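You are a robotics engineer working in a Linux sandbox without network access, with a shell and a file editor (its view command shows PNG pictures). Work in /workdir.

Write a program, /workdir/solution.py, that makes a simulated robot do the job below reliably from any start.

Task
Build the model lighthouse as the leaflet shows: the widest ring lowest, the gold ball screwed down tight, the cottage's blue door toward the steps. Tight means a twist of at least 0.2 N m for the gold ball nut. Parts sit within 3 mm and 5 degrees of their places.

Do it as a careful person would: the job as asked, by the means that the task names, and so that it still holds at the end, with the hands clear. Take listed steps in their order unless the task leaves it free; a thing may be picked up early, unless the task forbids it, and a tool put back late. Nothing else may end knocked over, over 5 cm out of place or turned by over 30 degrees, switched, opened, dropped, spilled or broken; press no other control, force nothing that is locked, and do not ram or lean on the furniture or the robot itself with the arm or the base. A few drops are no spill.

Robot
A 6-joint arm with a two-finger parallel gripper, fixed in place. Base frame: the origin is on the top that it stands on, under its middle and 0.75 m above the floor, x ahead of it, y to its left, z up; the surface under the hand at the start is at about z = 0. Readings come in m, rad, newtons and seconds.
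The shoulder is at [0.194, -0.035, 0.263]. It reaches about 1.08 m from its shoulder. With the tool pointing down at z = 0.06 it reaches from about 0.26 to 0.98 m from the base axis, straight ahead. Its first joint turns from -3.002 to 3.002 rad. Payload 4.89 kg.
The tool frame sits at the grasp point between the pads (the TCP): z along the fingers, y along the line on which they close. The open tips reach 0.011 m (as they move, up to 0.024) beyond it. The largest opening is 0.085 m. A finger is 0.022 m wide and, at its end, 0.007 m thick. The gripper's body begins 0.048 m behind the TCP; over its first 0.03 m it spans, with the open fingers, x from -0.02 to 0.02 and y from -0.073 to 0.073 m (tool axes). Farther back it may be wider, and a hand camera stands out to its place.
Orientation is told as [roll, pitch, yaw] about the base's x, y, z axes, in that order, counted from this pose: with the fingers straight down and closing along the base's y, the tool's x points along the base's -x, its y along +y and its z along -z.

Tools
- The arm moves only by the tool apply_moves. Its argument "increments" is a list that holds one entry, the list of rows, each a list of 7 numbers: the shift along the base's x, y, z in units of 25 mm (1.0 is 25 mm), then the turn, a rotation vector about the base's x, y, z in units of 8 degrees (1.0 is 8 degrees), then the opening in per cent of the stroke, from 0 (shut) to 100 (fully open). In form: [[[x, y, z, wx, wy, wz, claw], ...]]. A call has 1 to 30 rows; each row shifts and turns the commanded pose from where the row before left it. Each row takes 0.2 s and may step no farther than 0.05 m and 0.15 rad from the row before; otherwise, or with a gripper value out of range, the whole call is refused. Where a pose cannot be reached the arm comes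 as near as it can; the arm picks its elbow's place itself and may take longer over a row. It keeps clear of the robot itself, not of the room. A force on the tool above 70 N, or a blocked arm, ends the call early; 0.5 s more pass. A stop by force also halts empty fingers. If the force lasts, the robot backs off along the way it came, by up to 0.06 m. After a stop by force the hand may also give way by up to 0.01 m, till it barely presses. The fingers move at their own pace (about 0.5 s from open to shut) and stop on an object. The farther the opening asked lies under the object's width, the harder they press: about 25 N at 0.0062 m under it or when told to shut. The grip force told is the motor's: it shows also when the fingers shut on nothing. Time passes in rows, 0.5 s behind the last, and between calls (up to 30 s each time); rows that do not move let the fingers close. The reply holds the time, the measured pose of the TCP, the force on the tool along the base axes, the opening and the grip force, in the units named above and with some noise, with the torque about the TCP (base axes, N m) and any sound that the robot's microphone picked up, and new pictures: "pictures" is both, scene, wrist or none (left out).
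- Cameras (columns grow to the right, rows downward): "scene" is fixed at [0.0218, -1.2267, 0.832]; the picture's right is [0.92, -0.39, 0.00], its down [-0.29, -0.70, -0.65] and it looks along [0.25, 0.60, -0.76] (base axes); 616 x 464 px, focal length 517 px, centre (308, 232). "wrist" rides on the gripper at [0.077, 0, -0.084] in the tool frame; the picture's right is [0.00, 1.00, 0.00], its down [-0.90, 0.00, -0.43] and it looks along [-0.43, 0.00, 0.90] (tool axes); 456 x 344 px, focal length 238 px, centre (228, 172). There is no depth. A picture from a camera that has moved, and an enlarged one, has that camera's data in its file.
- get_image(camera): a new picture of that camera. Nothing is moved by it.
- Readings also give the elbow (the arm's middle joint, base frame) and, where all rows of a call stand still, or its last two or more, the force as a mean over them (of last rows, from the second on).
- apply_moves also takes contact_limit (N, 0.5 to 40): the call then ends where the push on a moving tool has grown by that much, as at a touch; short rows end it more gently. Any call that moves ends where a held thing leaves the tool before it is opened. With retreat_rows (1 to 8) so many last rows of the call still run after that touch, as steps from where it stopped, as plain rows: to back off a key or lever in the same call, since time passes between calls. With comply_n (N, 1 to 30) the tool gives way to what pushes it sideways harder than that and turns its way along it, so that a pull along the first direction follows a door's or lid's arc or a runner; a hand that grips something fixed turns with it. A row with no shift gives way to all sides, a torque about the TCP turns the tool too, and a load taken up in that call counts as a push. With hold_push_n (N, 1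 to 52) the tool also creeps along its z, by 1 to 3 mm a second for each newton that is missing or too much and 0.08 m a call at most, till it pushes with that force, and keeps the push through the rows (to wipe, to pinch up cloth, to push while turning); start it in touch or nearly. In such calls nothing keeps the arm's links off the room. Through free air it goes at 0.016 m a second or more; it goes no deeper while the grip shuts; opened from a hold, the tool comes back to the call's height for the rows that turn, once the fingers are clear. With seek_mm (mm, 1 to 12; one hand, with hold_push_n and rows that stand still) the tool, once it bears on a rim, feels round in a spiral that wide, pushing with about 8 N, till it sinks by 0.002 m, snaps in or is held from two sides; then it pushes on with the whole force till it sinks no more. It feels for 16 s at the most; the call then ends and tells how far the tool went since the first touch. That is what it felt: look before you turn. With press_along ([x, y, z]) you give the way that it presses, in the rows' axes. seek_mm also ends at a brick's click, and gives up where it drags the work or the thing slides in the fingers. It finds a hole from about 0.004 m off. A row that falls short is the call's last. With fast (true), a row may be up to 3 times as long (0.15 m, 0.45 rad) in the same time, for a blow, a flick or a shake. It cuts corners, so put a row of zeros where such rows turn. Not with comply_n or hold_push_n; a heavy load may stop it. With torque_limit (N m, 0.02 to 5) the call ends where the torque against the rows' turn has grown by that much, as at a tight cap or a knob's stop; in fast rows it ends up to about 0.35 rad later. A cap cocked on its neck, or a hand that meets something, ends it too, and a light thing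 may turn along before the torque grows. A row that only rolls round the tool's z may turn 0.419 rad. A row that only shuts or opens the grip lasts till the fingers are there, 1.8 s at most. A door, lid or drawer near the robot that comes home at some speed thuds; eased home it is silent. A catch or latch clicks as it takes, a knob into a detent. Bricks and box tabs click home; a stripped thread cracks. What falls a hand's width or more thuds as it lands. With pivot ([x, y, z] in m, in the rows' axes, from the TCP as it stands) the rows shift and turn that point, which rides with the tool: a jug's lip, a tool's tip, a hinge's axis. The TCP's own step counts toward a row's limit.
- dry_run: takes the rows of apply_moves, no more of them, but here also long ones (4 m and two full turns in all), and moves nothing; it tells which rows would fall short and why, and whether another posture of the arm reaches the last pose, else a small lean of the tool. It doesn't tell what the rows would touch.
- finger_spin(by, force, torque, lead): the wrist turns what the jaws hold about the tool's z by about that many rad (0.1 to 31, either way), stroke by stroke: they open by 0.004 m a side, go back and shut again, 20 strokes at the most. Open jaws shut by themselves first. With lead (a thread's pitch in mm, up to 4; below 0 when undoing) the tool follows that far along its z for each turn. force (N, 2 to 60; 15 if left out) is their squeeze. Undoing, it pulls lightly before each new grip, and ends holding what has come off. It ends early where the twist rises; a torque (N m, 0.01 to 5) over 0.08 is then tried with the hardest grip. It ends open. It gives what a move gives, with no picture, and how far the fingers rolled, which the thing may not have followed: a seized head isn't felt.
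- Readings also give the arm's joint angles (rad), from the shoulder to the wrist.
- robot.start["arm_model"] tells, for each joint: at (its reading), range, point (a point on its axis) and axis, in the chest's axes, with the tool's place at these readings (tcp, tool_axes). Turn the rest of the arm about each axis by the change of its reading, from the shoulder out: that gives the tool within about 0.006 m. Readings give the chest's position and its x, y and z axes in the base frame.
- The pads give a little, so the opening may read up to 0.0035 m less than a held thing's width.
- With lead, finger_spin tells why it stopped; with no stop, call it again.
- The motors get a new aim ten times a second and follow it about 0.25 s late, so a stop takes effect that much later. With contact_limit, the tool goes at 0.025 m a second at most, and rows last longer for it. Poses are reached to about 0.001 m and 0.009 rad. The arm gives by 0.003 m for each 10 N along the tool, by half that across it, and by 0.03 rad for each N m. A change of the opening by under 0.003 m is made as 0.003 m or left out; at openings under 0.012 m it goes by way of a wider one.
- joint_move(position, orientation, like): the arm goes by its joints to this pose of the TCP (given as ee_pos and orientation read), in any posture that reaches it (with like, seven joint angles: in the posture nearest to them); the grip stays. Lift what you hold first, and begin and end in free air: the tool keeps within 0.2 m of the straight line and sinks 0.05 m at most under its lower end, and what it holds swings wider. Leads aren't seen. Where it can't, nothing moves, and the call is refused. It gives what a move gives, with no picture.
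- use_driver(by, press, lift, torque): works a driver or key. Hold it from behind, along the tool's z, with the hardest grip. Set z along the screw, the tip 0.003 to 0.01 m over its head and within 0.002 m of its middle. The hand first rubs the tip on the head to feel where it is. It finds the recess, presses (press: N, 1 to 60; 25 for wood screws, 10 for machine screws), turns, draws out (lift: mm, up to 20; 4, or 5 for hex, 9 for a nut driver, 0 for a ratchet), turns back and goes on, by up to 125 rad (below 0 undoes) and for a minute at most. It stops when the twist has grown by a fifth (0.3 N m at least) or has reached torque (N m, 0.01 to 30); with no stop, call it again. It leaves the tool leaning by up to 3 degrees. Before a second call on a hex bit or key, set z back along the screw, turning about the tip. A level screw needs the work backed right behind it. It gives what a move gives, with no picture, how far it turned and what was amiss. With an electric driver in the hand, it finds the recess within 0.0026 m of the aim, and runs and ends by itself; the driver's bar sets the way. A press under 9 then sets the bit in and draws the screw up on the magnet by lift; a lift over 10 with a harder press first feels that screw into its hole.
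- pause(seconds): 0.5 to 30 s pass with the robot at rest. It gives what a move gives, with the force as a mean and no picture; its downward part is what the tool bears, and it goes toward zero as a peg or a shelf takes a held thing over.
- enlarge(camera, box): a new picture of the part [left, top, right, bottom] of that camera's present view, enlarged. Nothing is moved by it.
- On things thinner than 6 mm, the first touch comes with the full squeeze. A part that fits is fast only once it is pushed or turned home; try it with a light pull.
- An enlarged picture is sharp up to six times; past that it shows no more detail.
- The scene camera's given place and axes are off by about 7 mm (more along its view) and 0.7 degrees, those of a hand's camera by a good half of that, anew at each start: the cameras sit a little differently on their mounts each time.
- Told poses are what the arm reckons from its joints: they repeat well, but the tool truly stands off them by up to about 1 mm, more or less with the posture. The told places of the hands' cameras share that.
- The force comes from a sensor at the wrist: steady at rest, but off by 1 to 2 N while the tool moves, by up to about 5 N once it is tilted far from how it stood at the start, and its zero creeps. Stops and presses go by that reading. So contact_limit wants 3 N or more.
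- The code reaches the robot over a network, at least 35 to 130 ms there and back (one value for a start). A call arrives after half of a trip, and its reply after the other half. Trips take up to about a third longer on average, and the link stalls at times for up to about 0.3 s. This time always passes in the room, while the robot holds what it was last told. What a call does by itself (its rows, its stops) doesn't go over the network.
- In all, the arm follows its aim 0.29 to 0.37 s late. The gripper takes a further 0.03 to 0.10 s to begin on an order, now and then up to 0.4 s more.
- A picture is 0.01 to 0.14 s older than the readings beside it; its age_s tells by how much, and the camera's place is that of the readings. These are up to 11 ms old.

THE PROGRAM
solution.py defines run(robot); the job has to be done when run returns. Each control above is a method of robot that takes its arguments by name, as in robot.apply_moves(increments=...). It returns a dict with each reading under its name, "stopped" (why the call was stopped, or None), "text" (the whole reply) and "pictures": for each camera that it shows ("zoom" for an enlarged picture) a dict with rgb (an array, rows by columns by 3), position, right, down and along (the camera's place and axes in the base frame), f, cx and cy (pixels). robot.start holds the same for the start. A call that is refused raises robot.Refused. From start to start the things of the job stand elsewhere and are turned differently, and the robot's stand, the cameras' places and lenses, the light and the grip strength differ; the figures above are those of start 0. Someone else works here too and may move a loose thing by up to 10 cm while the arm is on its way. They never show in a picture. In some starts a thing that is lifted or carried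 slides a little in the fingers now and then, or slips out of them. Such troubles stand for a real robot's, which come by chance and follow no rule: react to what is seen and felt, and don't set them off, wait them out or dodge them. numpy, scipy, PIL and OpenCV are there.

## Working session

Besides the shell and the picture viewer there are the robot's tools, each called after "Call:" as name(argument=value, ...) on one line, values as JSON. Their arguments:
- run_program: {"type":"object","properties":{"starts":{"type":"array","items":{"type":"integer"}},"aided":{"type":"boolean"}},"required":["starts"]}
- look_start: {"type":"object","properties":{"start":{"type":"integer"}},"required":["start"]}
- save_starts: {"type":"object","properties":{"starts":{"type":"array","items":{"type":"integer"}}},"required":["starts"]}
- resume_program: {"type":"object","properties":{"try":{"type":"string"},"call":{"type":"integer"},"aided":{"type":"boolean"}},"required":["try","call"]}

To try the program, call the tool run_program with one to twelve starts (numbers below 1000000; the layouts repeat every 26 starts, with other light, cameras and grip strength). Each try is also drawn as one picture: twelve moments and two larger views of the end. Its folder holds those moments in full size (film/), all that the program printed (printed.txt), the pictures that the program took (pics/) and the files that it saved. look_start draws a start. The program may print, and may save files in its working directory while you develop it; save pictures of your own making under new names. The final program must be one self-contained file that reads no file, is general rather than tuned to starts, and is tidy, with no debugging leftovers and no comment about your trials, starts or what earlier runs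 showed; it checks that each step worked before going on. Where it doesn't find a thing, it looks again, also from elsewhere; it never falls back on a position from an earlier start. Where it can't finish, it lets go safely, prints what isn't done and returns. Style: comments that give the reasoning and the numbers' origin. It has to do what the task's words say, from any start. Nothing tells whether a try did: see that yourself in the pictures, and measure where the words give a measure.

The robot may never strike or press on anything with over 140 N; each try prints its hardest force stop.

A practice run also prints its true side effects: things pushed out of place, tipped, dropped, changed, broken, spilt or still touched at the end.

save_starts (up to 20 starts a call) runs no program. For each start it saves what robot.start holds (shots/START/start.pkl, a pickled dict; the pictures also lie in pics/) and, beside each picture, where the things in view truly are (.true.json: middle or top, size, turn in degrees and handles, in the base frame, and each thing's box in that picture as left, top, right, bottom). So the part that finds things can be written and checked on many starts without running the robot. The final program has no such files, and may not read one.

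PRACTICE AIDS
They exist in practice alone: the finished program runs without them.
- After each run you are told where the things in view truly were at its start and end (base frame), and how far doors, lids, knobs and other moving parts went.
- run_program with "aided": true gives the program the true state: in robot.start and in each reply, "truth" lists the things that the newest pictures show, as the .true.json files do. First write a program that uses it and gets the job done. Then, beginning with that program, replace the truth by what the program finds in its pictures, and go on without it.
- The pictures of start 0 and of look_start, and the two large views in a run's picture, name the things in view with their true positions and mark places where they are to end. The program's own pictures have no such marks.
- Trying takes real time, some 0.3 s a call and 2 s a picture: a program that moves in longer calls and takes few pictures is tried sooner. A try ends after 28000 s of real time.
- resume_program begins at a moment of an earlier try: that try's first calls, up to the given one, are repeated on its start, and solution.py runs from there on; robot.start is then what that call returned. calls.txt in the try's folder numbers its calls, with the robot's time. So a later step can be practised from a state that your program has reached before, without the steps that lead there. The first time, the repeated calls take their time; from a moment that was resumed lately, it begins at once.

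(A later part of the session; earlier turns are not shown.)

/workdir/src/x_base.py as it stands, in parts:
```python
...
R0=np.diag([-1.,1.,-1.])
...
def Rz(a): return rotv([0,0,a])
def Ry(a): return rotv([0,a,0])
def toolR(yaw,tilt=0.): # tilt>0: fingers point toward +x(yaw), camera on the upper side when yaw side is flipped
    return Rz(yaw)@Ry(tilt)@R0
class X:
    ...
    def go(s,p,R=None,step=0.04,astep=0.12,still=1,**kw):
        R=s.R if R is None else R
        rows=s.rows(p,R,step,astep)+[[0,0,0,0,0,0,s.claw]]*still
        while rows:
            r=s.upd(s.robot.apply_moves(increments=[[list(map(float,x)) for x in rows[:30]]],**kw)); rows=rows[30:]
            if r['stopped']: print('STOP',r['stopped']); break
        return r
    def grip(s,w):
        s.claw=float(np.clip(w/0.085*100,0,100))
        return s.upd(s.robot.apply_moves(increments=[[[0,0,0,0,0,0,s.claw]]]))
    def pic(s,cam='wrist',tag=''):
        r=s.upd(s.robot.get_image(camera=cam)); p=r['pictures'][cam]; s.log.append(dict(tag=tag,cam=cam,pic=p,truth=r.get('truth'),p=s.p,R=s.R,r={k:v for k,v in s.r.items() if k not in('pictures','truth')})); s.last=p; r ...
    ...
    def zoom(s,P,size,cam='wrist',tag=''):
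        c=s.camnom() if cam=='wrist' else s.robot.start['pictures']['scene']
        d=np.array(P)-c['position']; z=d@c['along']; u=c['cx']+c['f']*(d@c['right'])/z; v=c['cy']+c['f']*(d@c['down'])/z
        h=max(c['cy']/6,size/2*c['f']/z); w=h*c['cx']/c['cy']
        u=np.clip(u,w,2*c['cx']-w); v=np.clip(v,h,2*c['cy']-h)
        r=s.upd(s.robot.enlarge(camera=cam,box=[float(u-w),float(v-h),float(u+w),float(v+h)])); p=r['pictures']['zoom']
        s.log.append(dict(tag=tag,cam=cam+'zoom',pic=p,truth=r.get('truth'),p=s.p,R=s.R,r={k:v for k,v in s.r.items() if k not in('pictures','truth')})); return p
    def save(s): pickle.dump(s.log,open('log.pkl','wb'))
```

View /workdir/v/a.png

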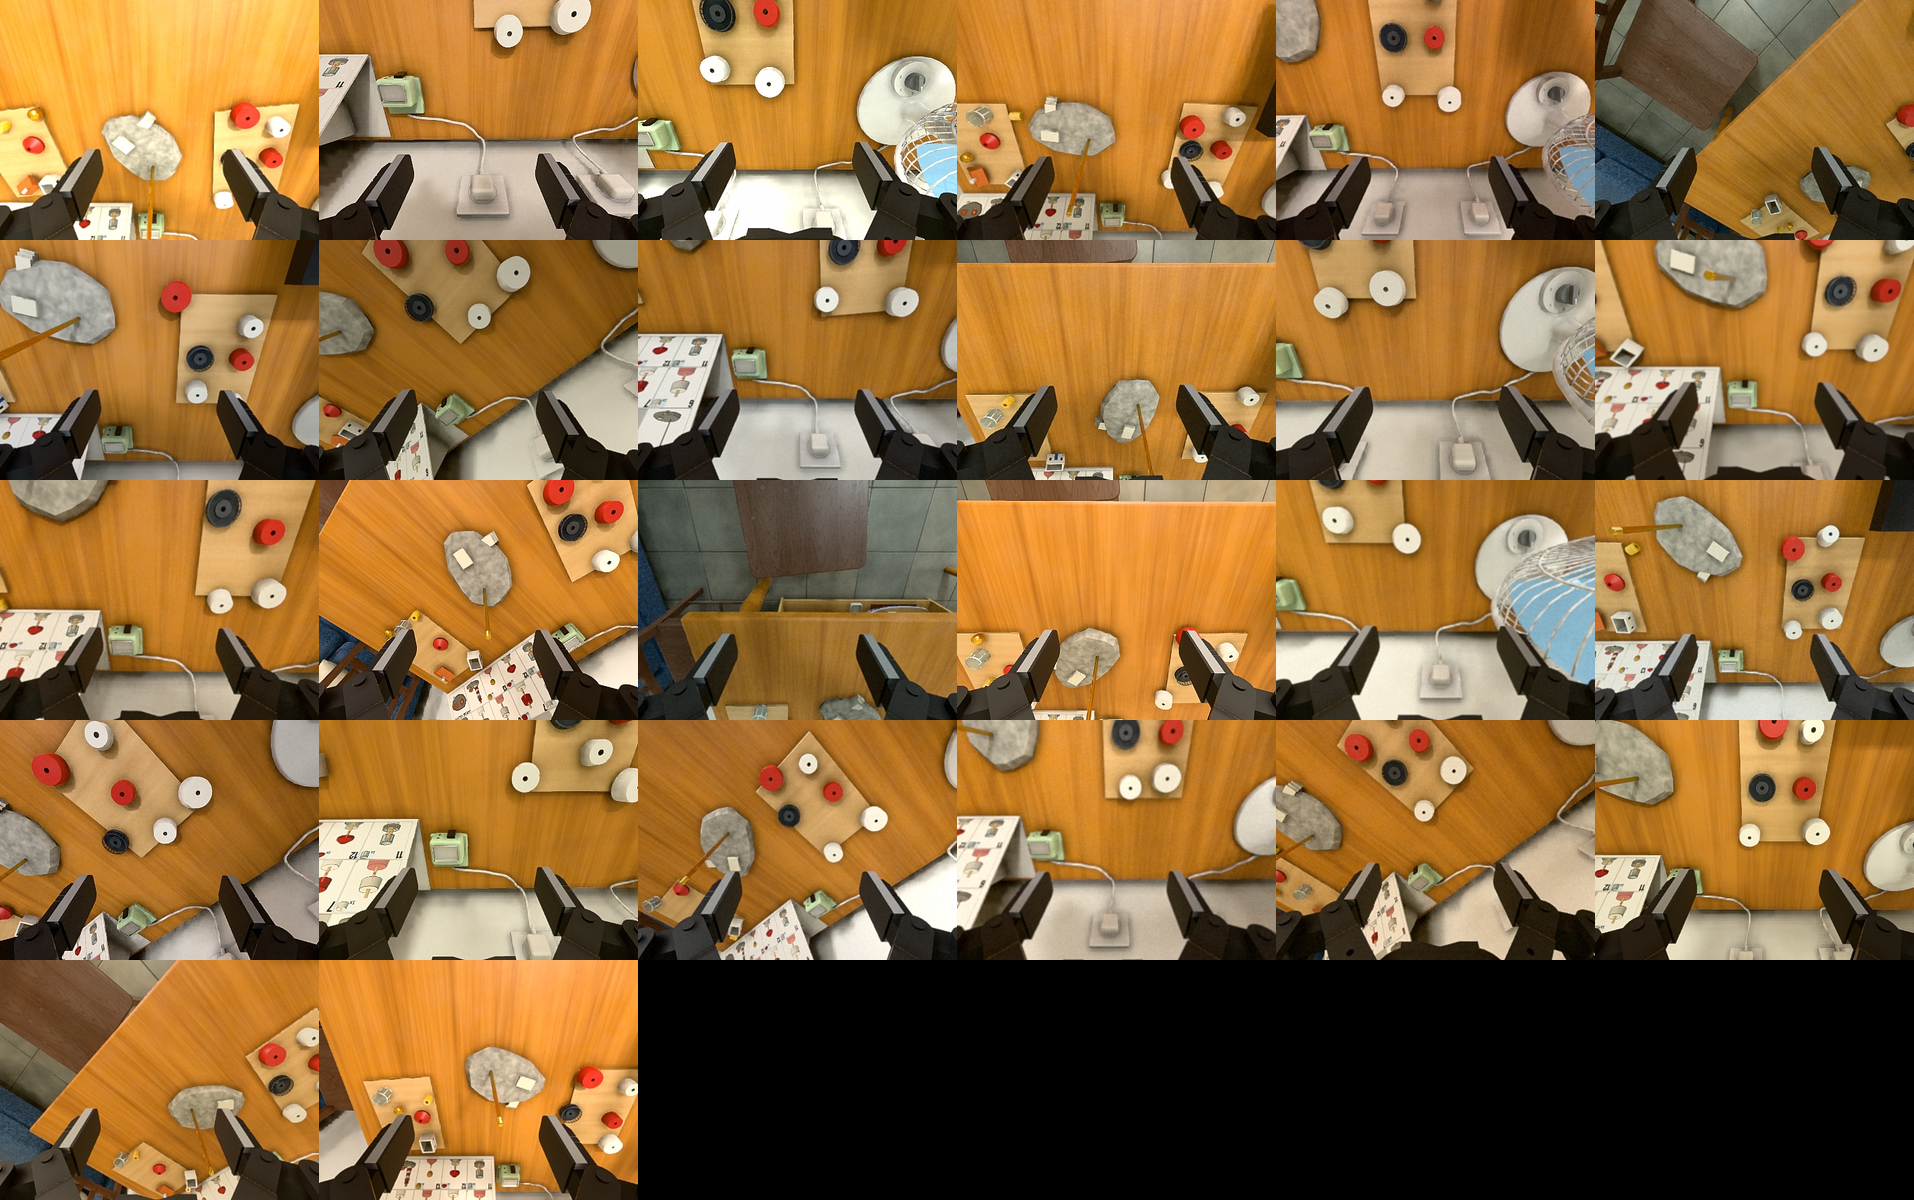

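```bash
cd /workdir; cat > src/e2.py <<'E'
def aim(x,target,dist,az,el):
    # camera at dist from target, azimuth az (direction from camera to target), looking down by el; line of sight 10 deg above the axis
    best=None
    look=np.array([np.cos(az)*np.cos(el),np.sin(az)*np.cos(el),-np.sin(el)])
    tilt=(np.pi/2-el)-np.radians(20)   # view direction is 20 deg from tool z
    R=Rz(az)@Ry(-tilt)@R0
    cam=np.array(target)-dist*look
    return cam-R@[0.077,0,-0.084],R
def run(robot):
    x=X(robot); T=dict(x.truth)
    x.go([0.3,-0.4,0.35],toolR(0))
    sc=robot.start['pictures']['scene']
    # hand in front of the scene camera
    P=np.array([0.30,-0.62,0.42])
    x.go([0.3,-0.4,0.42]); x.go(P)
    for yaw,tilt in((0,-1.0),(np.pi/2,-1.0),(-np.pi/2,-1.0)):
        R=Ry(tilt)@toolR(yaw)
        x.go(P,R); x.zoom(P-R[:,2]*0.11,0.3,'scene','hand'); x.zoom(P-R[:,2]*0.03,0.17,'scene','hand'); print(x.p,x.r['joint angles'])
        if yaw>0: x.go(P,Ry(tilt)@toolR(0))
    x.go(P,Ry(-1.0)@toolR(0))
    for w in(0.085,0.05,0.025,0):
        x.grip(w); x.zoom(P-x.R[:,2]*0.03,0.17,'scene','hand'); x.pic(); print(w,x.r['opening'],x.r['grip_force'])
    x.grip(0.085)
    x.go(P,toolR(0))
    c=np.array(T['grey model rock']['centre']); a=np.radians(T['grey model rock']['yaw'])
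    rod=c+Rz(a)@[-0.045,0.012,0.111]; pad=c+Rz(a)@[0.05,0.0,-0.088]
    for az,el,d in((0,1.2,0.36),(1.2,1.3,0.38),(-1.2,1.1,0.38)):
        p,R=aim(x,c-[0,0,0.09],d,az,el); x.go(p,R); x.pic(tag='rock'); x.zoom(c-[0,0,0.09],0.22,tag='rock'); x.zoom(pad,0.07,tag='pad'); x.zoom(rod,0.03,tag='rod'); print(x.p,x.r['joint angles'])
    for az,el,d in((0,0.9,0.15),(0,0.3,0.15),(-1.0,0.4,0.15)):
        p,R=aim(x,rod,d,az,el); x.go(p,R); x.zoom(rod-[0,0,0.005],0.04,tag='rod'); x.pic(tag='rock'); print(x.p,x.r['joint angles'])
    x.go([0.1,-0.6,0.32],toolR(0)); x.go([0.1,-0.8,0.32],toolR(0))
    for n,az,el,d in(('cottage roof',0,0.45,0.2),('cottage roof',-0.9,0.5,0.2),('lantern glass',-0.1,0.45,0.2),('yellow lens',-0.3,0.5,0.25),('gold ball nut',-0.3,0.45,0.28),('round red roof',-0.3,0.45,0.28),('white cottage',-0.3,0.45,0.33)):
        c=np.array(T[n]['centre']); p,R=aim(x,c,d,az,el); x.go(p,R); x.zoom(c,max(T[n]['size'])*1.3,tag=n); print(n,x.p,x.r['joint angles'])
    x.save()
E
cat src/x_base.py src/e2.py > solution.py
```

```text
(no output)
```

Call:
run_program(starts=[2], aided=true)

```text
start 2: the program ran to its end; ended at 70 s after 68 calls; force stops 0; side effects: none; picture: runs/005_start2/film.png
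truly, at the start (base frame, m): grey model rock middle [0.269, -0.598, 0.112], turned 103.0 degrees; widest white tower ring middle [0.423, -0.23, 0.021], turned 71.0 degrees; wide red tower ring middle [0.215, -0.314, 0.021], turned -90.0 degrees; middle white tower ring middle [0.396, -0.338, 0.021], turned -89.0 degrees; narrow red tower ring middle [0.3, -0.226, 0.021], turned -90.0 degrees; narrowest white tower ring middle [0.234, -0.23, 0.021], turned 138.0 degrees; gallery middle [0.3, -0.314, 0.016], turned -90.0 degrees; yellow lens middle [0.231, -0.85, 0.02], turned 5.0 degrees; lantern glass middle [0.21, -0.9, 0.024], turned -90.0 degrees; round red roof middle [0.306, -0.792, 0.019], turned 11.0 degrees; white cottage middle [0.411, -0.833, 0.023], turned 53.0 degrees; cottage roof middle [0.176, -0.833, 0.025], turned 8.0 degrees; gold ball nut middle [0.29, -0.862, 0.02], turned -137.0 degrees; desk fan vanes middle [0.445, 0.06, 0.265], turned to 0.0 degrees (shut 0.0, open 180.0); desk fan plug middle [0.688, -0.12, 0.15], turned -90.0 degrees; desk fan middle [0.485, 0.071, 0.2], turned -75.0 degrees
truly, at the end (base frame, m): grey model rock middle [0.269, -0.598, 0.112], turned 103.0 degrees; widest white tower ring middle [0.423, -0.23, 0.021], turned 71.0 degrees; wide red tower ring middle [0.215, -0.314, 0.021], turned -90.0 degrees; middle white tower ring middle [0.396, -0.338, 0.021], turned -89.0 degrees; narrow red tower ring middle [0.3, -0.226, 0.021], turned -90.0 degrees; narrowest white tower ring middle [0.234, -0.23, 0.021], turned 138.0 degrees; gallery middle [0.3, -0.314, 0.016], turned -90.0 degrees; yellow lens middle [0.231, -0.85, 0.02], turned 5.0 degrees; lantern glass middle [0.21, -0.9, 0.024], turned -90.0 degrees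; round red roof middle [0.306, -0.792, 0.019], turned 11.0 degrees; white cottage middle [0.411, -0.833, 0.023], turned 53.0 degrees; cottage roof middle [0.176, -0.833, 0.025], turned 8.0 degrees; gold ball nut middle [0.29, -0.862, 0.02], turned -137.0 degrees; lighthouse parts board middle [0.3, -0.86, 0.004], turned -90.0 degrees; lighthouse leaflet middle [0.57, -0.785, 0.133], turned -90.0 degrees; mosquito heater switch middle [0.51, -0.51, 0.025], turned to -7.0 degrees (shut -7.0, open 7.0)
truly, parts that move: desk fan vanes turns from 0 (shut) to 180 (open) degrees: 0 at the start, 0 to 0 on the way, 0 at the end; mosquito heater switch turns from -7 (shut) to 7 (open) degrees: -7 at the start, -7 to -7 on the way, -7 at the end
[ 0.2992 -0.6201  0.4202] [-1.73, 0.307, 0.0, 1.503, 1.569, 0.592, -1.862]
[ 0.3028 -0.6202  0.4201] [-1.724, 0.304, 0.0, 1.513, 1.6, 0.59, -3.063]
[ 0.2994 -0.6185  0.4198] [-1.731, 0.305, 0.0, 1.504, 1.566, 0.593, -0.293]
0.085 0.0852 0.0
0.05 0.0503 0.0
0.025 0.0252 0.1
0 0.0 19.2
[ 0.2175 -0.5979  0.2749] [-1.541, 0.335, 0.0, 1.621, 1.953, 1.548, -1.539]
[ 0.2571 -0.6276  0.2984] [-1.459, 0.38, 0.0, 1.513, 1.962, 1.606, -2.663]
[ 0.2379 -0.5182  0.2855] [-1.504, 0.115, 0.0, 1.908, 2.14, 1.534, -0.3]
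[ 0.2739 -0.6448  0.2854] [-1.564, 0.429, 0.0, 1.491, 1.925, 1.255, -1.567]
[ 0.2374 -0.6456  0.2781] [-1.805, 0.469, 0.0, 1.606, 1.78, 0.681, -1.937]
[ 0.2541 -0.6233  0.2806] [-1.648, 0.298, 0.0, 2.101, 3.108, 1.112, -0.483]
cottage roof [ 0.1094 -0.8326  0.1061] [-1.874, 1.077, 0.0, 0.909, 1.71, 0.841, -1.977]
cottage roof [ 0.1373 -0.785   0.1091] [-1.808, 0.829, 0.0, 1.635, 2.957, 1.023, -0.768]
lantern glass [ 0.1445 -0.8934  0.1031] [-1.819, 1.216, 0.0, 0.665, 1.735, 0.808, -1.784]
yellow lens [ 0.1295 -0.8188  0.128 ] [-1.852, 0.913, 0.0, 1.239, 2.171, 0.846, -1.541]
gold ball nut [ 0.1575 -0.8207  0.1349] [-1.827, 0.915, 0.0, 1.244, 2.196, 0.801, -1.517]
round red roof [ 0.1742 -0.7508  0.1345] [-1.831, 0.777, 0.0, 1.527, 2.349, 0.799, -1.508]
white cottage [ 0.2361 -0.7791  0.1599] [-1.737, 0.805, 0.0, 1.414, 2.342, 0.806, -1.391]
```

```bash
cd /workdir; cat > lv.py <<'E'
import pickle,sys,numpy as np
from PIL import Image,ImageDraw
def tile(ims,out,cols=4,labels=None):
    w=max(i.shape[1] for i in ims);h=max(i.shape[0] for i in ims);rows=(len(ims)+cols-1)//cols
    M=Image.new('RGB',(w*cols,h*rows));D=ImageDraw.Draw(M)
    for k,i in enumerate(ims):
        M.paste(Image.fromarray(i),((k%cols)*w,(k//cols)*h))
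        if labels: D.text(((k%cols)*w+3,(k//cols)*h+3),str(labels[k]),fill=(0,0,255))
    M.save(out)
if __name__=='__main__':
    L=pickle.load(open(sys.argv[1]+'/log.pkl','rb'))
    idx=eval(sys.argv[2]); idx=[i for i in idx if i<len(L)]
    tile([L[i]['pic']['rgb'] for i in idx],sys.argv[3],int(sys.argv[4]),[f"{i} {L[i]['tag']}" for i in idx]); print(len(L))
E
python3 lv.py runs/005_start2 "[0,1,2,3,4,5,6,8,12]" v/a.png 3; python3 lv.py runs/005_start2 "[15,16,17,19,20,21,23,24,25,26,28,30]" v/b.png 4;python3 lv.py runs/005_start2 "[7,9,11,13]+list(range(32,40))" v/c.png 4
```

```text
39
39
39
```

View /workdir/v/a.png

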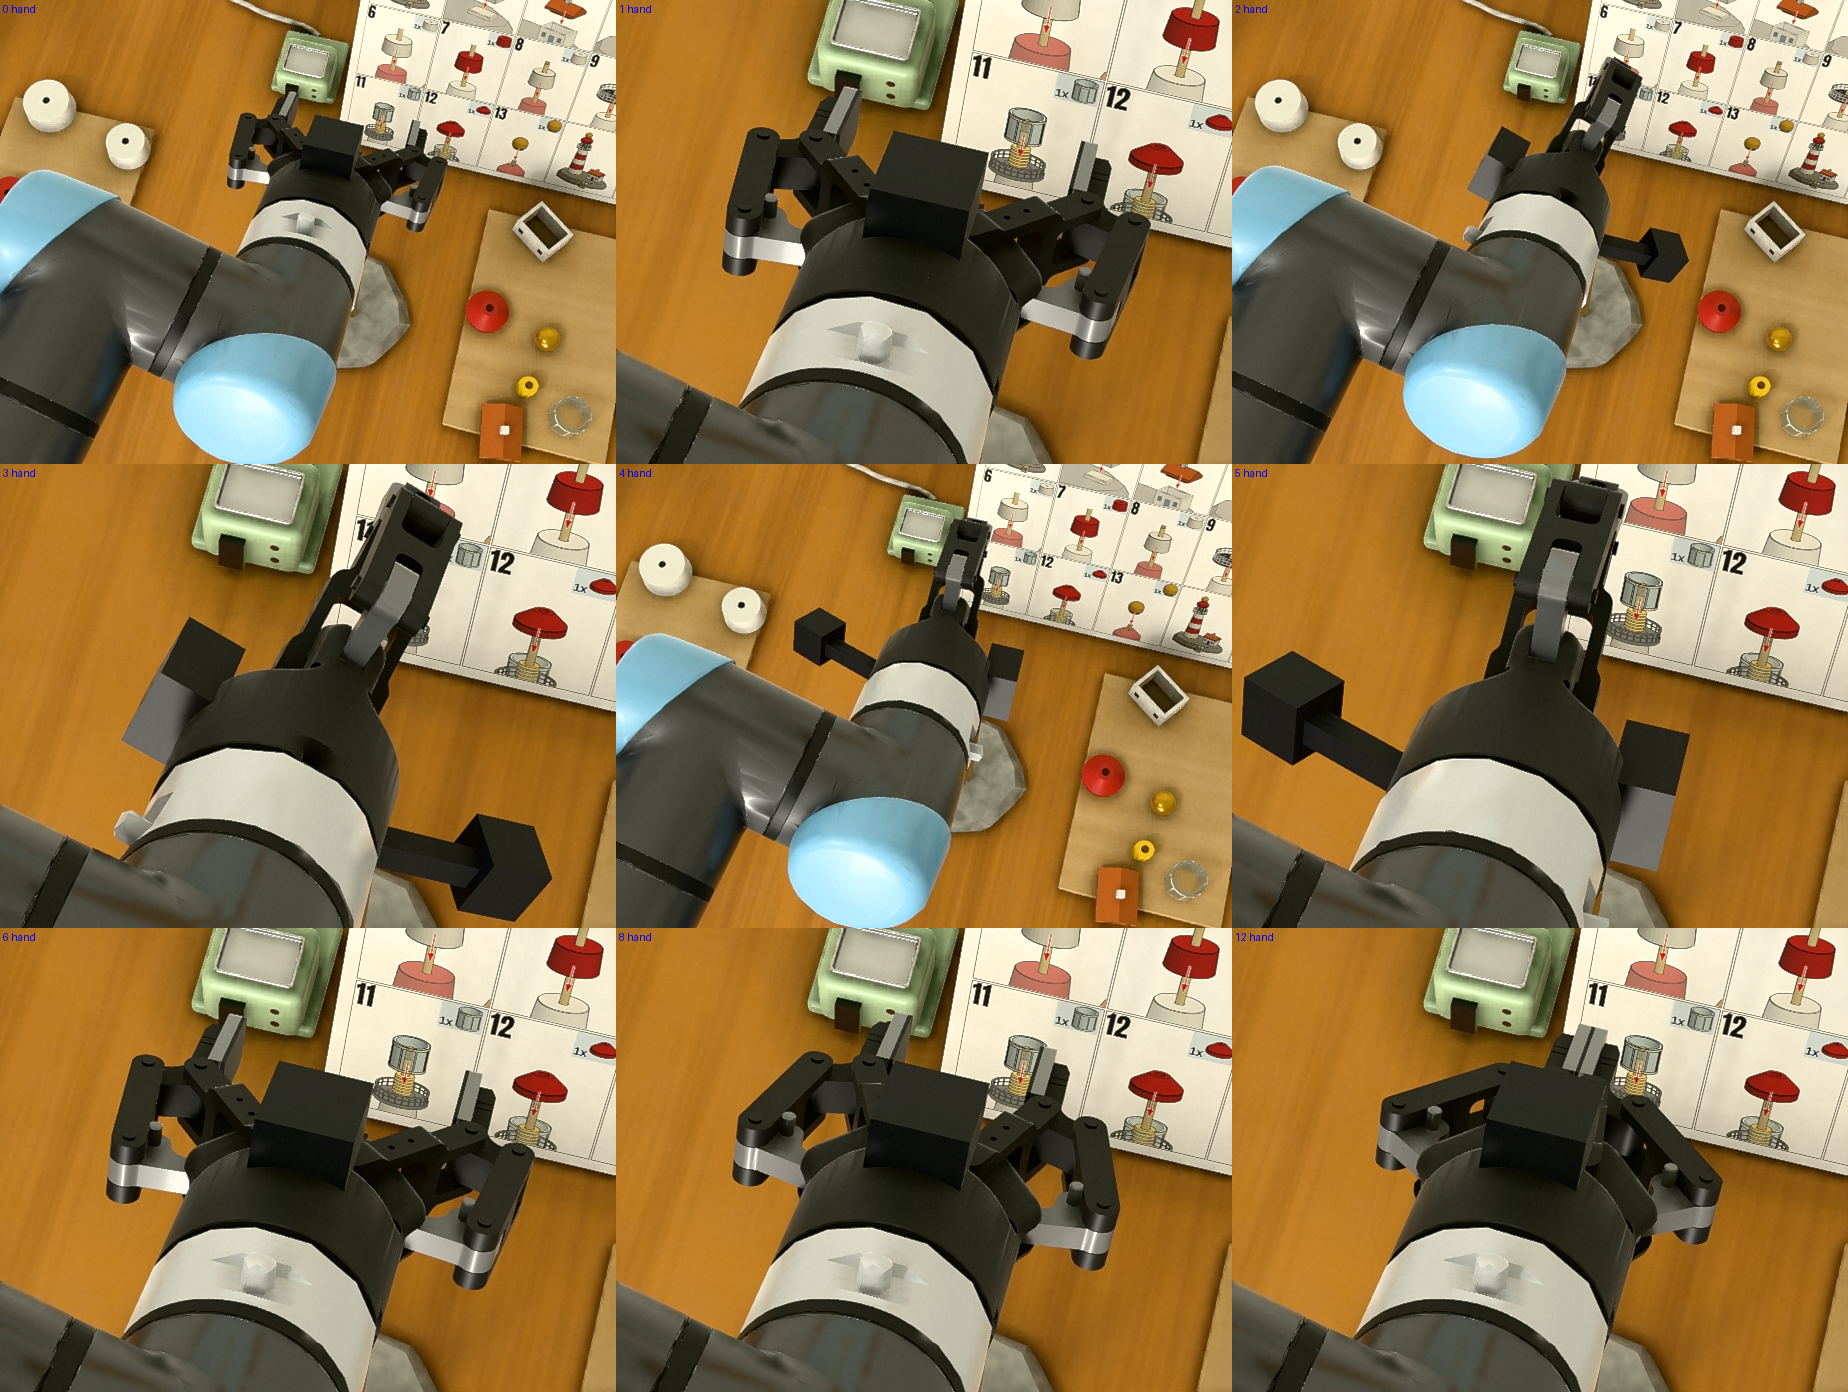

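View /workdir/v/b.png

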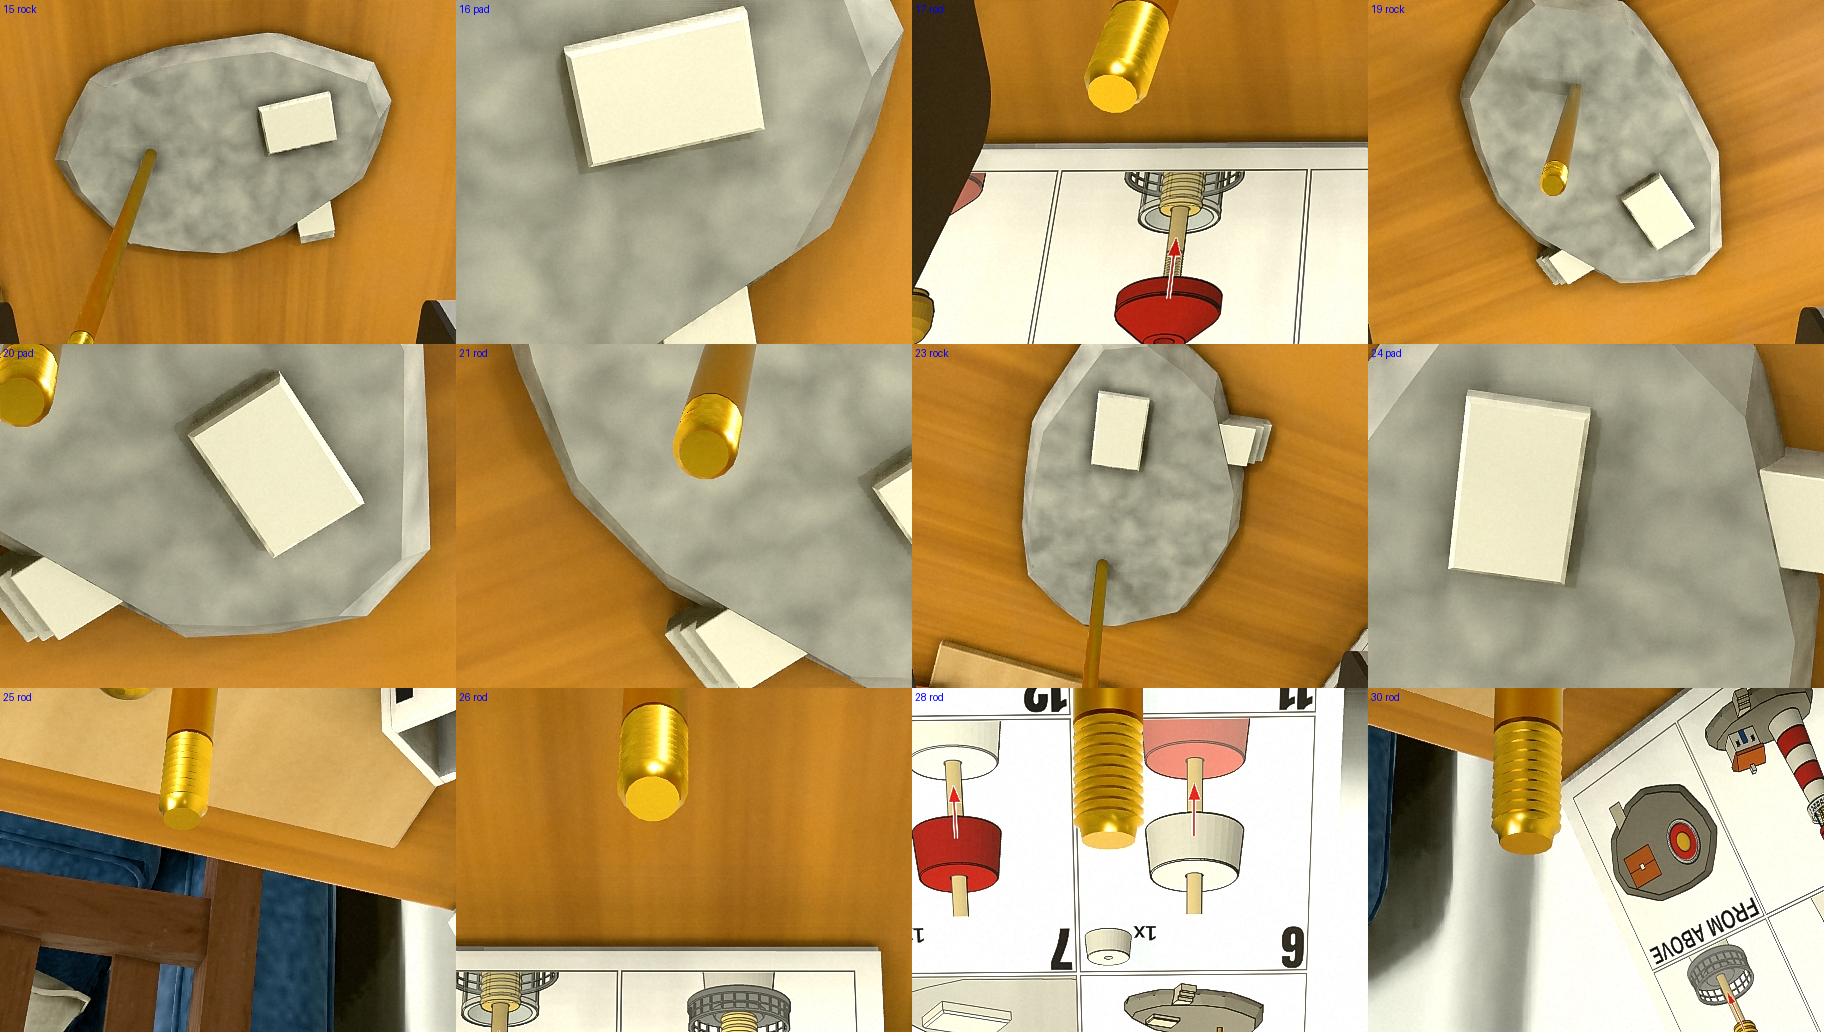

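View /workdir/v/c.png

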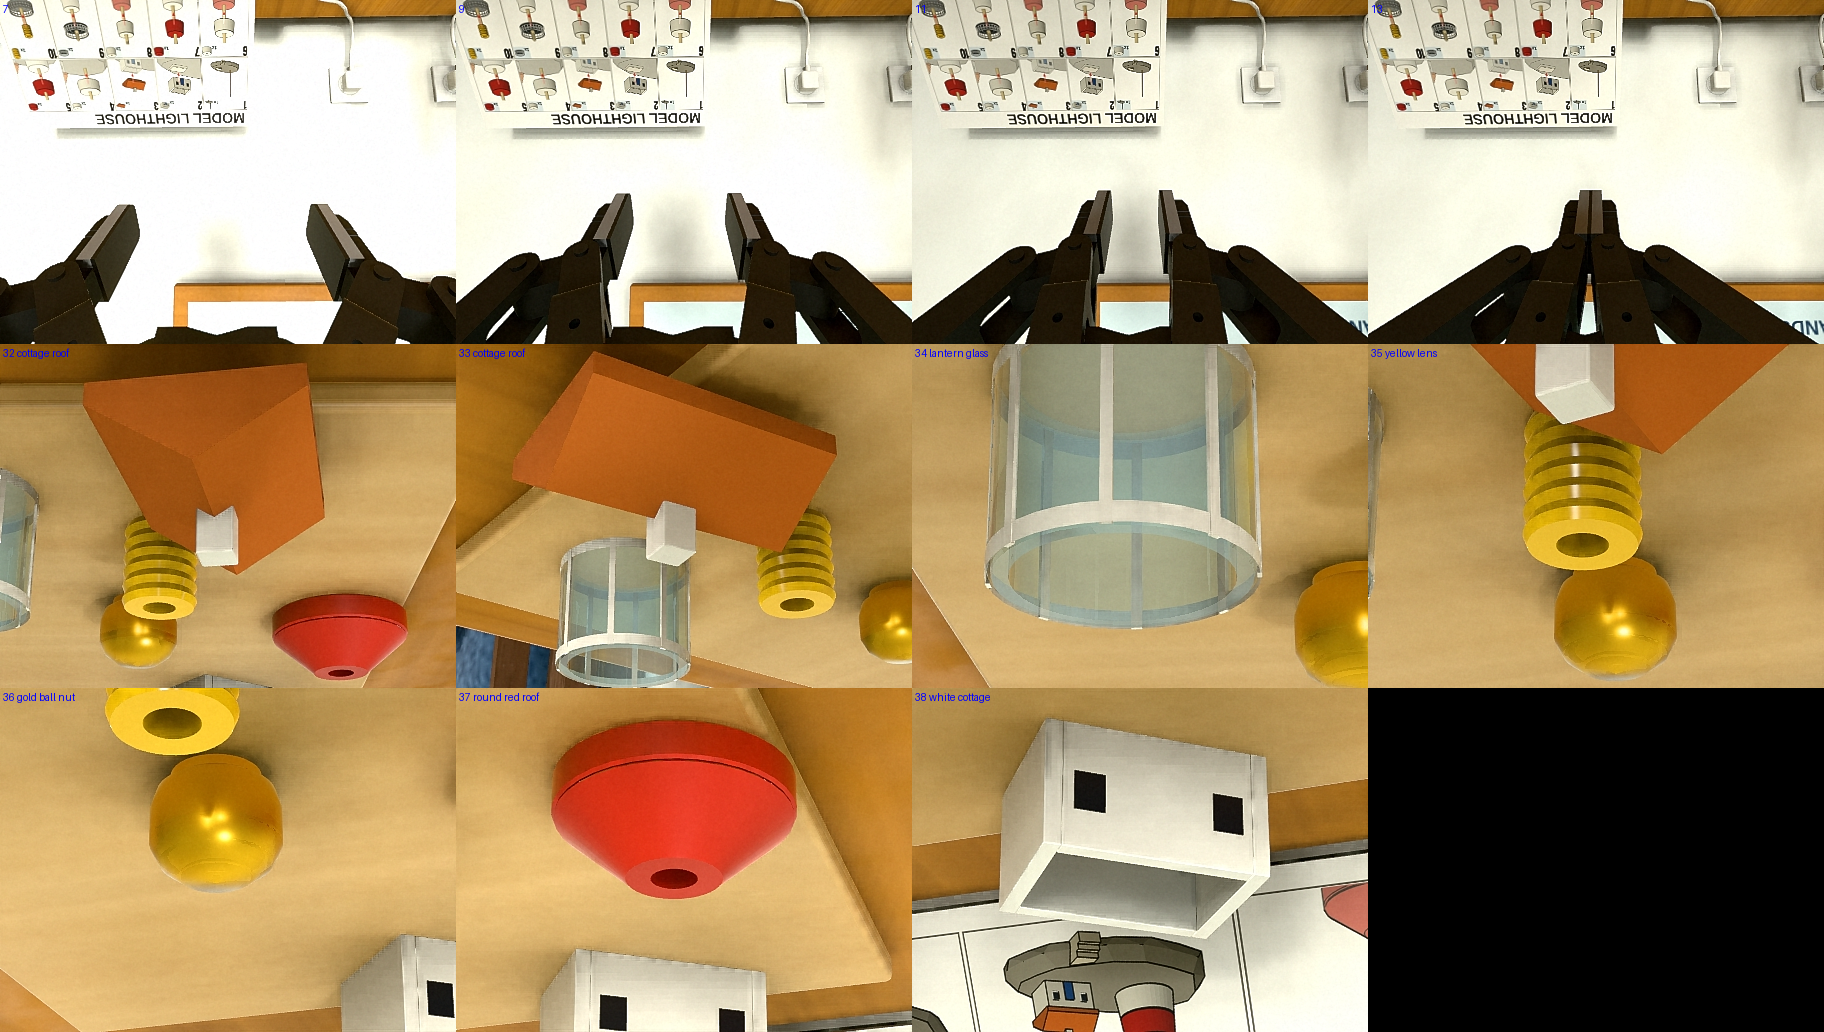

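```bash
cd /workdir; cat > src/a_geom.py <<'E'
import itertools

import cv2
import numpy as np
from scipy.spatial import ConvexHull
from scipy.spatial.transform import Rotation

MM = 1e-3
DEG = np.pi / 180
EX, EY, UP = np.eye(3)


# ----------------------------------------------------------------------------
# Poses (4 x 4 matrices)
# ----------------------------------------------------------------------------

def unit(v):
    v = np.asarray(v, float)
    return v / np.maximum(np.linalg.norm(v, axis=-1, keepdims=True), 1e-12)


def turn(rotvec):
    return Rotation.from_rotvec(rotvec).as_matrix()


def rotvec_of(rot):
    return Rotation.from_matrix(rot).as_rotvec()


def pose(rot=None, at=(0, 0, 0)):
    out = np.eye(4)
    if rot is not None:
        out[:3, :3] = rot
    out[:3, 3] = at
    return out


def inverse(p):
    return pose(p[:3, :3].T, -p[:3, :3].T @ p[:3, 3])


def apply(p, points):
    return np.asarray(points, float) @ p[:3, :3].T + p[:3, 3]


def shifted(p, by):
    return pose(p[:3, :3], p[:3, 3] + by)


def nudged(p, step):
    """The pose shifted by step[:3] and turned by step[3:] about its own origin."""
    return pose(turn(step[3:]) @ p[:3, :3], p[:3, 3] + step[:3])


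def swing(a, b):
    """The smallest rotation that takes direction a to direction b."""
    axis = np.cross(a, b)
    if np.linalg.norm(axis) < 1e-9:
        axis = np.cross(a, EX if abs(a[0]) < 0.9 else EY)
    return turn(unit(axis) * angle(a, b))


def angle(a, b):
    return float(np.arccos(np.clip(unit(a) @ unit(b), -1, 1)))


def heading(v):
    return float(np.arctan2(v[1], v[0]))


def level(azimuth):
    return np.array([np.cos(azimuth), np.sin(azimuth), 0.0])


def wrap(a):
    return (a + np.pi) % (2 * np.pi) - np.pi


def gap(a, b):
    """Distance and angle between two poses."""
    return (float(np.linalg.norm(a[:3, 3] - b[:3, 3])),
            float(np.linalg.norm(rotvec_of(a[:3, :3] @ b[:3, :3].T))))


def line_points(a, b, step):
    """Points along a line, evenly spread, none at its ends."""
    a, b = np.asarray(a, float), np.asarray(b, float)
    n = max(1, int(round(np.linalg.norm(b - a) / step)))
    return a + (np.arange(n)[:, None] + 0.5) / n * (b - a)
E
cat > src/b_shape.py <<'E'


# ----------------------------------------------------------------------------
# Shapes. Each can tell which points lie inside it, which edges a camera would
# see on it, and gives points on its skin for clearance checks.
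# ----------------------------------------------------------------------------

class Lathe:
    """A solid of revolution about z. The profile is (radius, height) in mm,
    anticlockwise. Corners blunter than `crease` show only as an outline."""

    def __init__(self, profile, crease=28 * DEG, step=2.0 * MM, opaque=True):
        self.profile = np.array(profile, float) * MM
        self.step, self.opaque = step, opaque
        ahead = np.roll(self.profile, -1, 0) - self.profile
        self.normal = unit(np.c_[ahead[:, 1], -ahead[:, 0]])
        before = np.roll(self.normal, 1, 0)
        self.sharp = (self.normal * before).sum(1) < np.cos(crease)
        self.low = self.profile.min(0) * [0, 1] - [0, MM]
        self.cell = 0.1 * MM
        size = np.ceil((self.profile.max(0) + MM - self.low) / self.cell).astype(int)
        self.solid = np.zeros(size[::-1], np.uint8)
        cv2.fillPoly(self.solid, [np.round((self.profile - self.low) / self.cell).astype(np.int32)], 1)
        # Shrunk a little, so that an edge does not hide itself.
        self.solid = cv2.erode(self.solid, np.ones((5, 5), np.uint8))

    def inside(self, points):
        if not self.opaque:
            return np.zeros(points.shape[:-1], bool)
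        col = np.minimum(np.hypot(points[..., 0], points[..., 1]) / self.cell, self.solid.shape[1] - 1)
        row = np.clip((points[..., 2] - self.low[1]) / self.cell, 0, self.solid.shape[0] - 1)
        return self.solid[row.astype(int), col.astype(int)] > 0

    def edges(self, eye):
        points, tangents = [], []
        rho, toward = max(np.hypot(eye[0], eye[1]), 1e-9), heading(eye)
        for k, (r, z) in enumerate(self.profile):
            if r > 0:
                count = max(20, int(2 * np.pi * r / self.step))
                phi = (np.arange(count) + 0.5) * 2 * np.pi / count
                facing = [n[0] * (rho * np.cos(phi - toward) - r) + n[1] * (eye[2] - z) > 0
                          for n in (self.normal[k - 1], self.normal[k])]
                if self.sharp[k]:
                    phi = phi[facing[0] | facing[1] | (not self.opaque)]
                else:
                    phi = phi[facing[0] != facing[1]]
                points.append(np.c_[r * np.cos(phi), r * np.sin(phi), np.full(len(phi), z)])
                tangents.append(np.c_[-np.sin(phi), np.cos(phi), np.zeros(len(phi))])
            # The two lines at which the view grazes the cone up to the next corner.
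            nr, nz = self.normal[k]
            if nr > 0.05:
                graze = (r - nz * (eye[2] - z) / nr) / rho
                if abs(graze) < 1:
                    r1, z1 = self.profile[(k + 1) % len(self.profile)]
                    for side in (-1, 1):
                        out = level(toward + side * np.arccos(graze))
                        a, b = r * out + z * UP, r1 * out + z1 * UP
                        points.append(line_points(a, b, self.step))
                        tangents.append(np.tile(unit(b - a), (len(points[-1]), 1)))
        return np.vstack(points), np.vstack(tangents)

    def skin(self, step):
        out = []
        for a, b in zip(self.profile, np.roll(self.profile, -1, 0)):
            for r, z in np.vstack([a, line_points(a, b, step)[:int(np.linalg.norm(b - a) > step) * 99]]):
                phi = np.linspace(0, 2 * np.pi, max(1, int(2 * np.pi * r / step)), endpoint=False)
                out.append(np.c_[r * np.cos(phi), r * np.sin(phi), np.full(len(phi), z)])
        return np.vstack(out)


class Block:
    """A convex solid given by its corners (mm). `shown` picks the edges to look for."""

    def __init__(self, corners, step=2.0 * MM, shown=None):
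        self.corners = np.array(corners, float) * MM
        hull = ConvexHull(self.corners)
        self.faces = hull.simplices
        self.planes = np.unique(np.round(hull.equations, 6), axis=0)
        points, tangents, sides = [np.zeros((0, 3))], [np.zeros((0, 3))], [np.zeros((0, 2, 4))]
        for i, j in itertools.combinations(range(len(self.faces)), 2):
            shared = np.intersect1d(self.faces[i], self.faces[j])
            if len(shared) == 2 and hull.equations[i, :3] @ hull.equations[j, :3] < 0.97:
                a, b = self.corners[shared]
                if shown is None or shown(a / MM, b / MM):
                    points.append(line_points(a, b, step))
                    tangents.append(np.tile(unit(b - a), (len(points[-1]), 1)))
                    sides.append(np.tile(hull.equations[[i, j]], (len(points[-1]), 1, 1)))
        self.points, self.tangents, self.sides = map(np.concatenate, (points, tangents, sides))

    def inside(self, points):
        return (points @ self.planes[:, :3].T + self.planes[:, 3] < -0.2 * MM).all(-1)

    def edges(self, eye):
        seen = (self.sides @ np.append(eye, 1) > 0).any(1)
        return self.points[seen], self.tangents[seen]

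    def skin(self, step):
        out = [self.corners]
        for a, b, c in self.corners[self.faces]:
            n = int(max(np.linalg.norm(b - a), np.linalg.norm(c - a), np.linalg.norm(c - b)) / step) + 1
            i, j = np.nonzero(np.add.outer(np.arange(n + 1), np.arange(n + 1)) <= n)
            out.append(a + np.outer(i / n, b - a) + np.outer(j / n, c - a))
        return np.vstack(out)


class Lines:
    """Edges without a body (mm). With `facing` they show from that side only."""

    def __init__(self, lines, step=2.0 * MM, facing=None):
        lines = np.array(lines, float) * MM
        runs = [line_points(a, b, step) for a, b in lines]
        self.points = np.vstack(runs)
        self.tangents = np.vstack([np.tile(unit(b - a), (len(run), 1)) for (a, b), run in zip(lines, runs)])
        self.facing = facing

    def inside(self, points):
        return np.zeros(points.shape[:-1], bool)

    def edges(self, eye):
        if self.facing is None:
            return self.points, self.tangents
        seen = unit(eye - self.points) @ self.facing > 0.15
        return self.points[seen], self.tangents[seen]

    def skin(self, step):
        return np.zeros((0, 3))


class Shape:
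    """Several solids as one thing."""

    def __init__(self, *solids, grain=3 * MM):
        self.solids = solids
        points = np.vstack([s.skin(grain) for s in solids])
        self.skin = points[np.unique(np.round(points / grain * 1.3), axis=0, return_index=True)[1]]
        self.hull = points[ConvexHull(points).vertices]
        self.middle = (points.min(0) + points.max(0)) / 2
        self.radius = float(np.linalg.norm(points - self.middle, axis=1).max())

    def hides(self, points, eye, steps=44):
        """Which of the points this thing hides from the eye (all in its own frame)."""
        ray = unit(eye - points)
        offset = points - self.middle
        mid = -(offset * ray).sum(1)
        half = np.sqrt(np.maximum(mid ** 2 - (offset ** 2).sum(1) + self.radius ** 2, 0))
        near = np.maximum(mid - half, 0)
        far = np.minimum(mid + half, np.linalg.norm(eye - points, axis=1))
        hidden = far > near
        if hidden.any():
            # Steps are short near the point, where thin walls matter most.
            share = np.linspace(0.04, 1, steps) ** 1.5
            along = near[hidden, None] + (far - near)[hidden, None] * share
            probes = points[hidden, None] + along[..., None] * ray[hidden, None]
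            hidden[hidden] = np.any([s.inside(probes).any(1) for s in self.solids], axis=0)
        return hidden

    def edges(self, eye):
        points, tangents = map(np.vstack, zip(*[s.edges(eye) for s in self.solids]))
        seen = ~self.hides(points, eye)
        return points[seen], tangents[seen]


def box(x, y, z):
    return list(itertools.product(x, y, z))


def loop(points):
    return [(a, b) for a, b in zip(points, list(points[1:]) + [points[0]])]
E
cat > meas.py <<'E'
import pickle,numpy as np,cv2,sys
from scipy.optimize import least_squares
exec(open('src/a_geom.py').read()); exec(open('src/b_shape.py').read())
from lv import tile
def camof(p,m=np.zeros(6)):
    R=np.c_[p['right'],p['down'],p['along']]; u,_,vt=np.linalg.svd(R); R=u@vt
    return pose(R,p['position'])@pose(turn(m[3:]),m[:3])
def proj(p,X,m=np.zeros(6)):
    c=apply(inverse(camof(p,m)),X); return np.stack([p['cx']-.5+p['f']*c[...,0]/c[...,2],p['cy']-.5+p['f']*c[...,1]/c[...,2]],-1)
def tri(obs,m=np.zeros(6),x0=(0.3,-0.6,0.02)):
    r=least_squares(lambda X:np.concatenate([proj(p,X,m)-uv for p,uv in obs]),x0); return r.x,np.abs(r.fun).max()
L4=pickle.load(open('runs/004_start2/log.pkl','rb')); L5=pickle.load(open('runs/005_start2/log.pkl','rb'))
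E
cat > m1.py <<'E'
exec(open('meas.py').read())
P=lambda i:L5[i]['pic']
# pad corners (top face) in pictures 16,20,24 ; rod tip in 17,21,25,26,28,30
feat={
'a':[(16,(566-456,53)),(20,(189,437-344)),(24,(1450-1368,568-344))],
'b':[(16,(748-456,17)),(20,(274,557-344)),(24,(1467-1368,397-344))],
'c':[(16,(763-456,127)),(20,(357,506-344)),(24,(1584-1368,414-344))],
'd':[(16,(593-456,164)),(20,(277,383-344)),(24,(1562-1368,583-344))],
'tip':[(17,(1112-912,93)),(21,(705-456,455-344)),(25,(181,819-688)),(26,(652-456,798-688)),(28,(1108-912,841-688)),(30,(1526-1368,845-688))],
'foot':[(15,(150,153)),(19,(1576-1368,88)),(23,(1102-912,564-344))]}
ks=list(feat)
def res(x):
    return np.concatenate([proj(P(i),x[6+3*k:9+3*k],x[:6])-uv for k,n in enumerate(ks) for i,uv in feat[n]]+[x[:3]/0.004,x[3:6]/0.007])
x0=np.r_[np.zeros(6),np.concatenate([tri([(P(i),uv) for i,uv in feat[n]])[0] for n in ks])]
r=least_squares(res,x0,x_scale=1e-3); print(r.x[:6]*1e3,np.round(r.fun,1))
RK=pose(turn(UP*103*DEG),[0.269,-0.598,0])
for k,n in enumerate(ks): print(n,r.x[6+3*k:9+3*k], apply(inverse(RK),r.x[6+3*k:9+3*k])*1e3)
E
python3 m1.py
```

```text
[ 2.12369091  3.54937454 -0.62688188 -8.97682836 -0.12831157 10.72690973] [  6.3  33.2  57.  -45.   34.5  -2.5   2.1  27.5  58.4 -40.8  34.6  -1.
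  -2.2 -27.2 -57.5  41.3 -34.5   0.2  -5.4 -27.9 -57.3  43.4 -38.9  -1.2
   0.4   2.2   1.6  -3.2   1.6  -0.6   0.1   1.8   2.1  -1.5  -1.7   0.6
  -0.8   0.5  -1.2   1.   -1.9  -1.1   0.5   0.9  -0.2  -1.3  -0.    1.5]
a [ 0.24172875 -0.57378602  0.02873214] [29.72807329 21.12532891 28.73214182]
b [ 0.23183462 -0.53248253  0.03010477] [72.19865472 21.47460565 30.10476727]
c [ 0.24287133 -0.53044648  0.03754642] [71.69980159 10.2627578  37.54641693]
d [ 0.2509127  -0.57062333  0.03826137] [30.7437639  11.46531281 38.26136912]
tip [ 0.26151259 -0.64513064  0.22274344] [-44.23838559  17.89759272 222.7434363 ]
foot [ 0.26163799 -0.64371552  0.02610609] [-42.88774049  17.45707883  26.1060907 ]
```

```bash
cd /workdir; sed -i "s/(20,(189,437-344))/(20,(XA))/; s/(20,(277,383-344))/(20,(189,437-344))/; s/(20,(XA))/(20,(277,383-344))/; s/(20,(274,557-344))/(20,(XB))/; s/(20,(357,506-344))/(20,(274,557-344))/; s/(20,(XB))/(20,(357,506-344))/" m1.py; python3 m1.py
cat > m2.py <<'E'
exec(open('meas.py').read())
import sys
# upscale a few pictures with a grid for hand measurement
def up(i,L,s=2):
    im=cv2.resize(L[i]['pic']['rgb'],None,fx=s,fy=s,interpolation=cv2.INTER_CUBIC); return im
tile([up(15,L5),up(19,L5),up(23,L5),up(28,L5)],'v/a.png',2)
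E
python3 m2.py
```

```text
[ 2.95900718  4.83517808 -1.31791845 -3.41334238 -3.0049446   7.46346136] [ 1.3  2.7  0.9 -2.4 -0.9 -0.9 -1.5 -0.2  2.2  0.4  1.9 -0.  -0.4 -0.6
  0.1  0.5  0.4  0.2 -1.7  1.5  0.2  0.8 -1.1 -1.7 -0.   0.4 -0.6 -1.7
 -0.1 -0.3  0.2  2.   2.1 -0.8 -1.8 -0.1 -0.8  0.3 -0.9  0.9 -1.3 -0.9
  0.7  1.2 -0.3 -0.5 -0.4  1.1]
a [ 0.23276688 -0.57554846  0.03131521] [30.02678515 30.25397132 31.31521077]
b [ 0.22401165 -0.53429851  0.03147932] [72.18900515 29.50558737 31.47931623]
c [ 0.25032997 -0.52856454  0.03163304] [71.85567679  2.57193544 31.63303723]
d [ 0.25982372 -0.56930663  0.03141961] [30.02217176  2.48648646 31.41961336]
tip [ 0.26165421 -0.64478329  0.22317093] [-43.93179526  17.68146951 223.17093268]
foot [ 0.26174865 -0.64448034  0.02357825] [-43.65785059  17.52130078  23.5782531 ]
```

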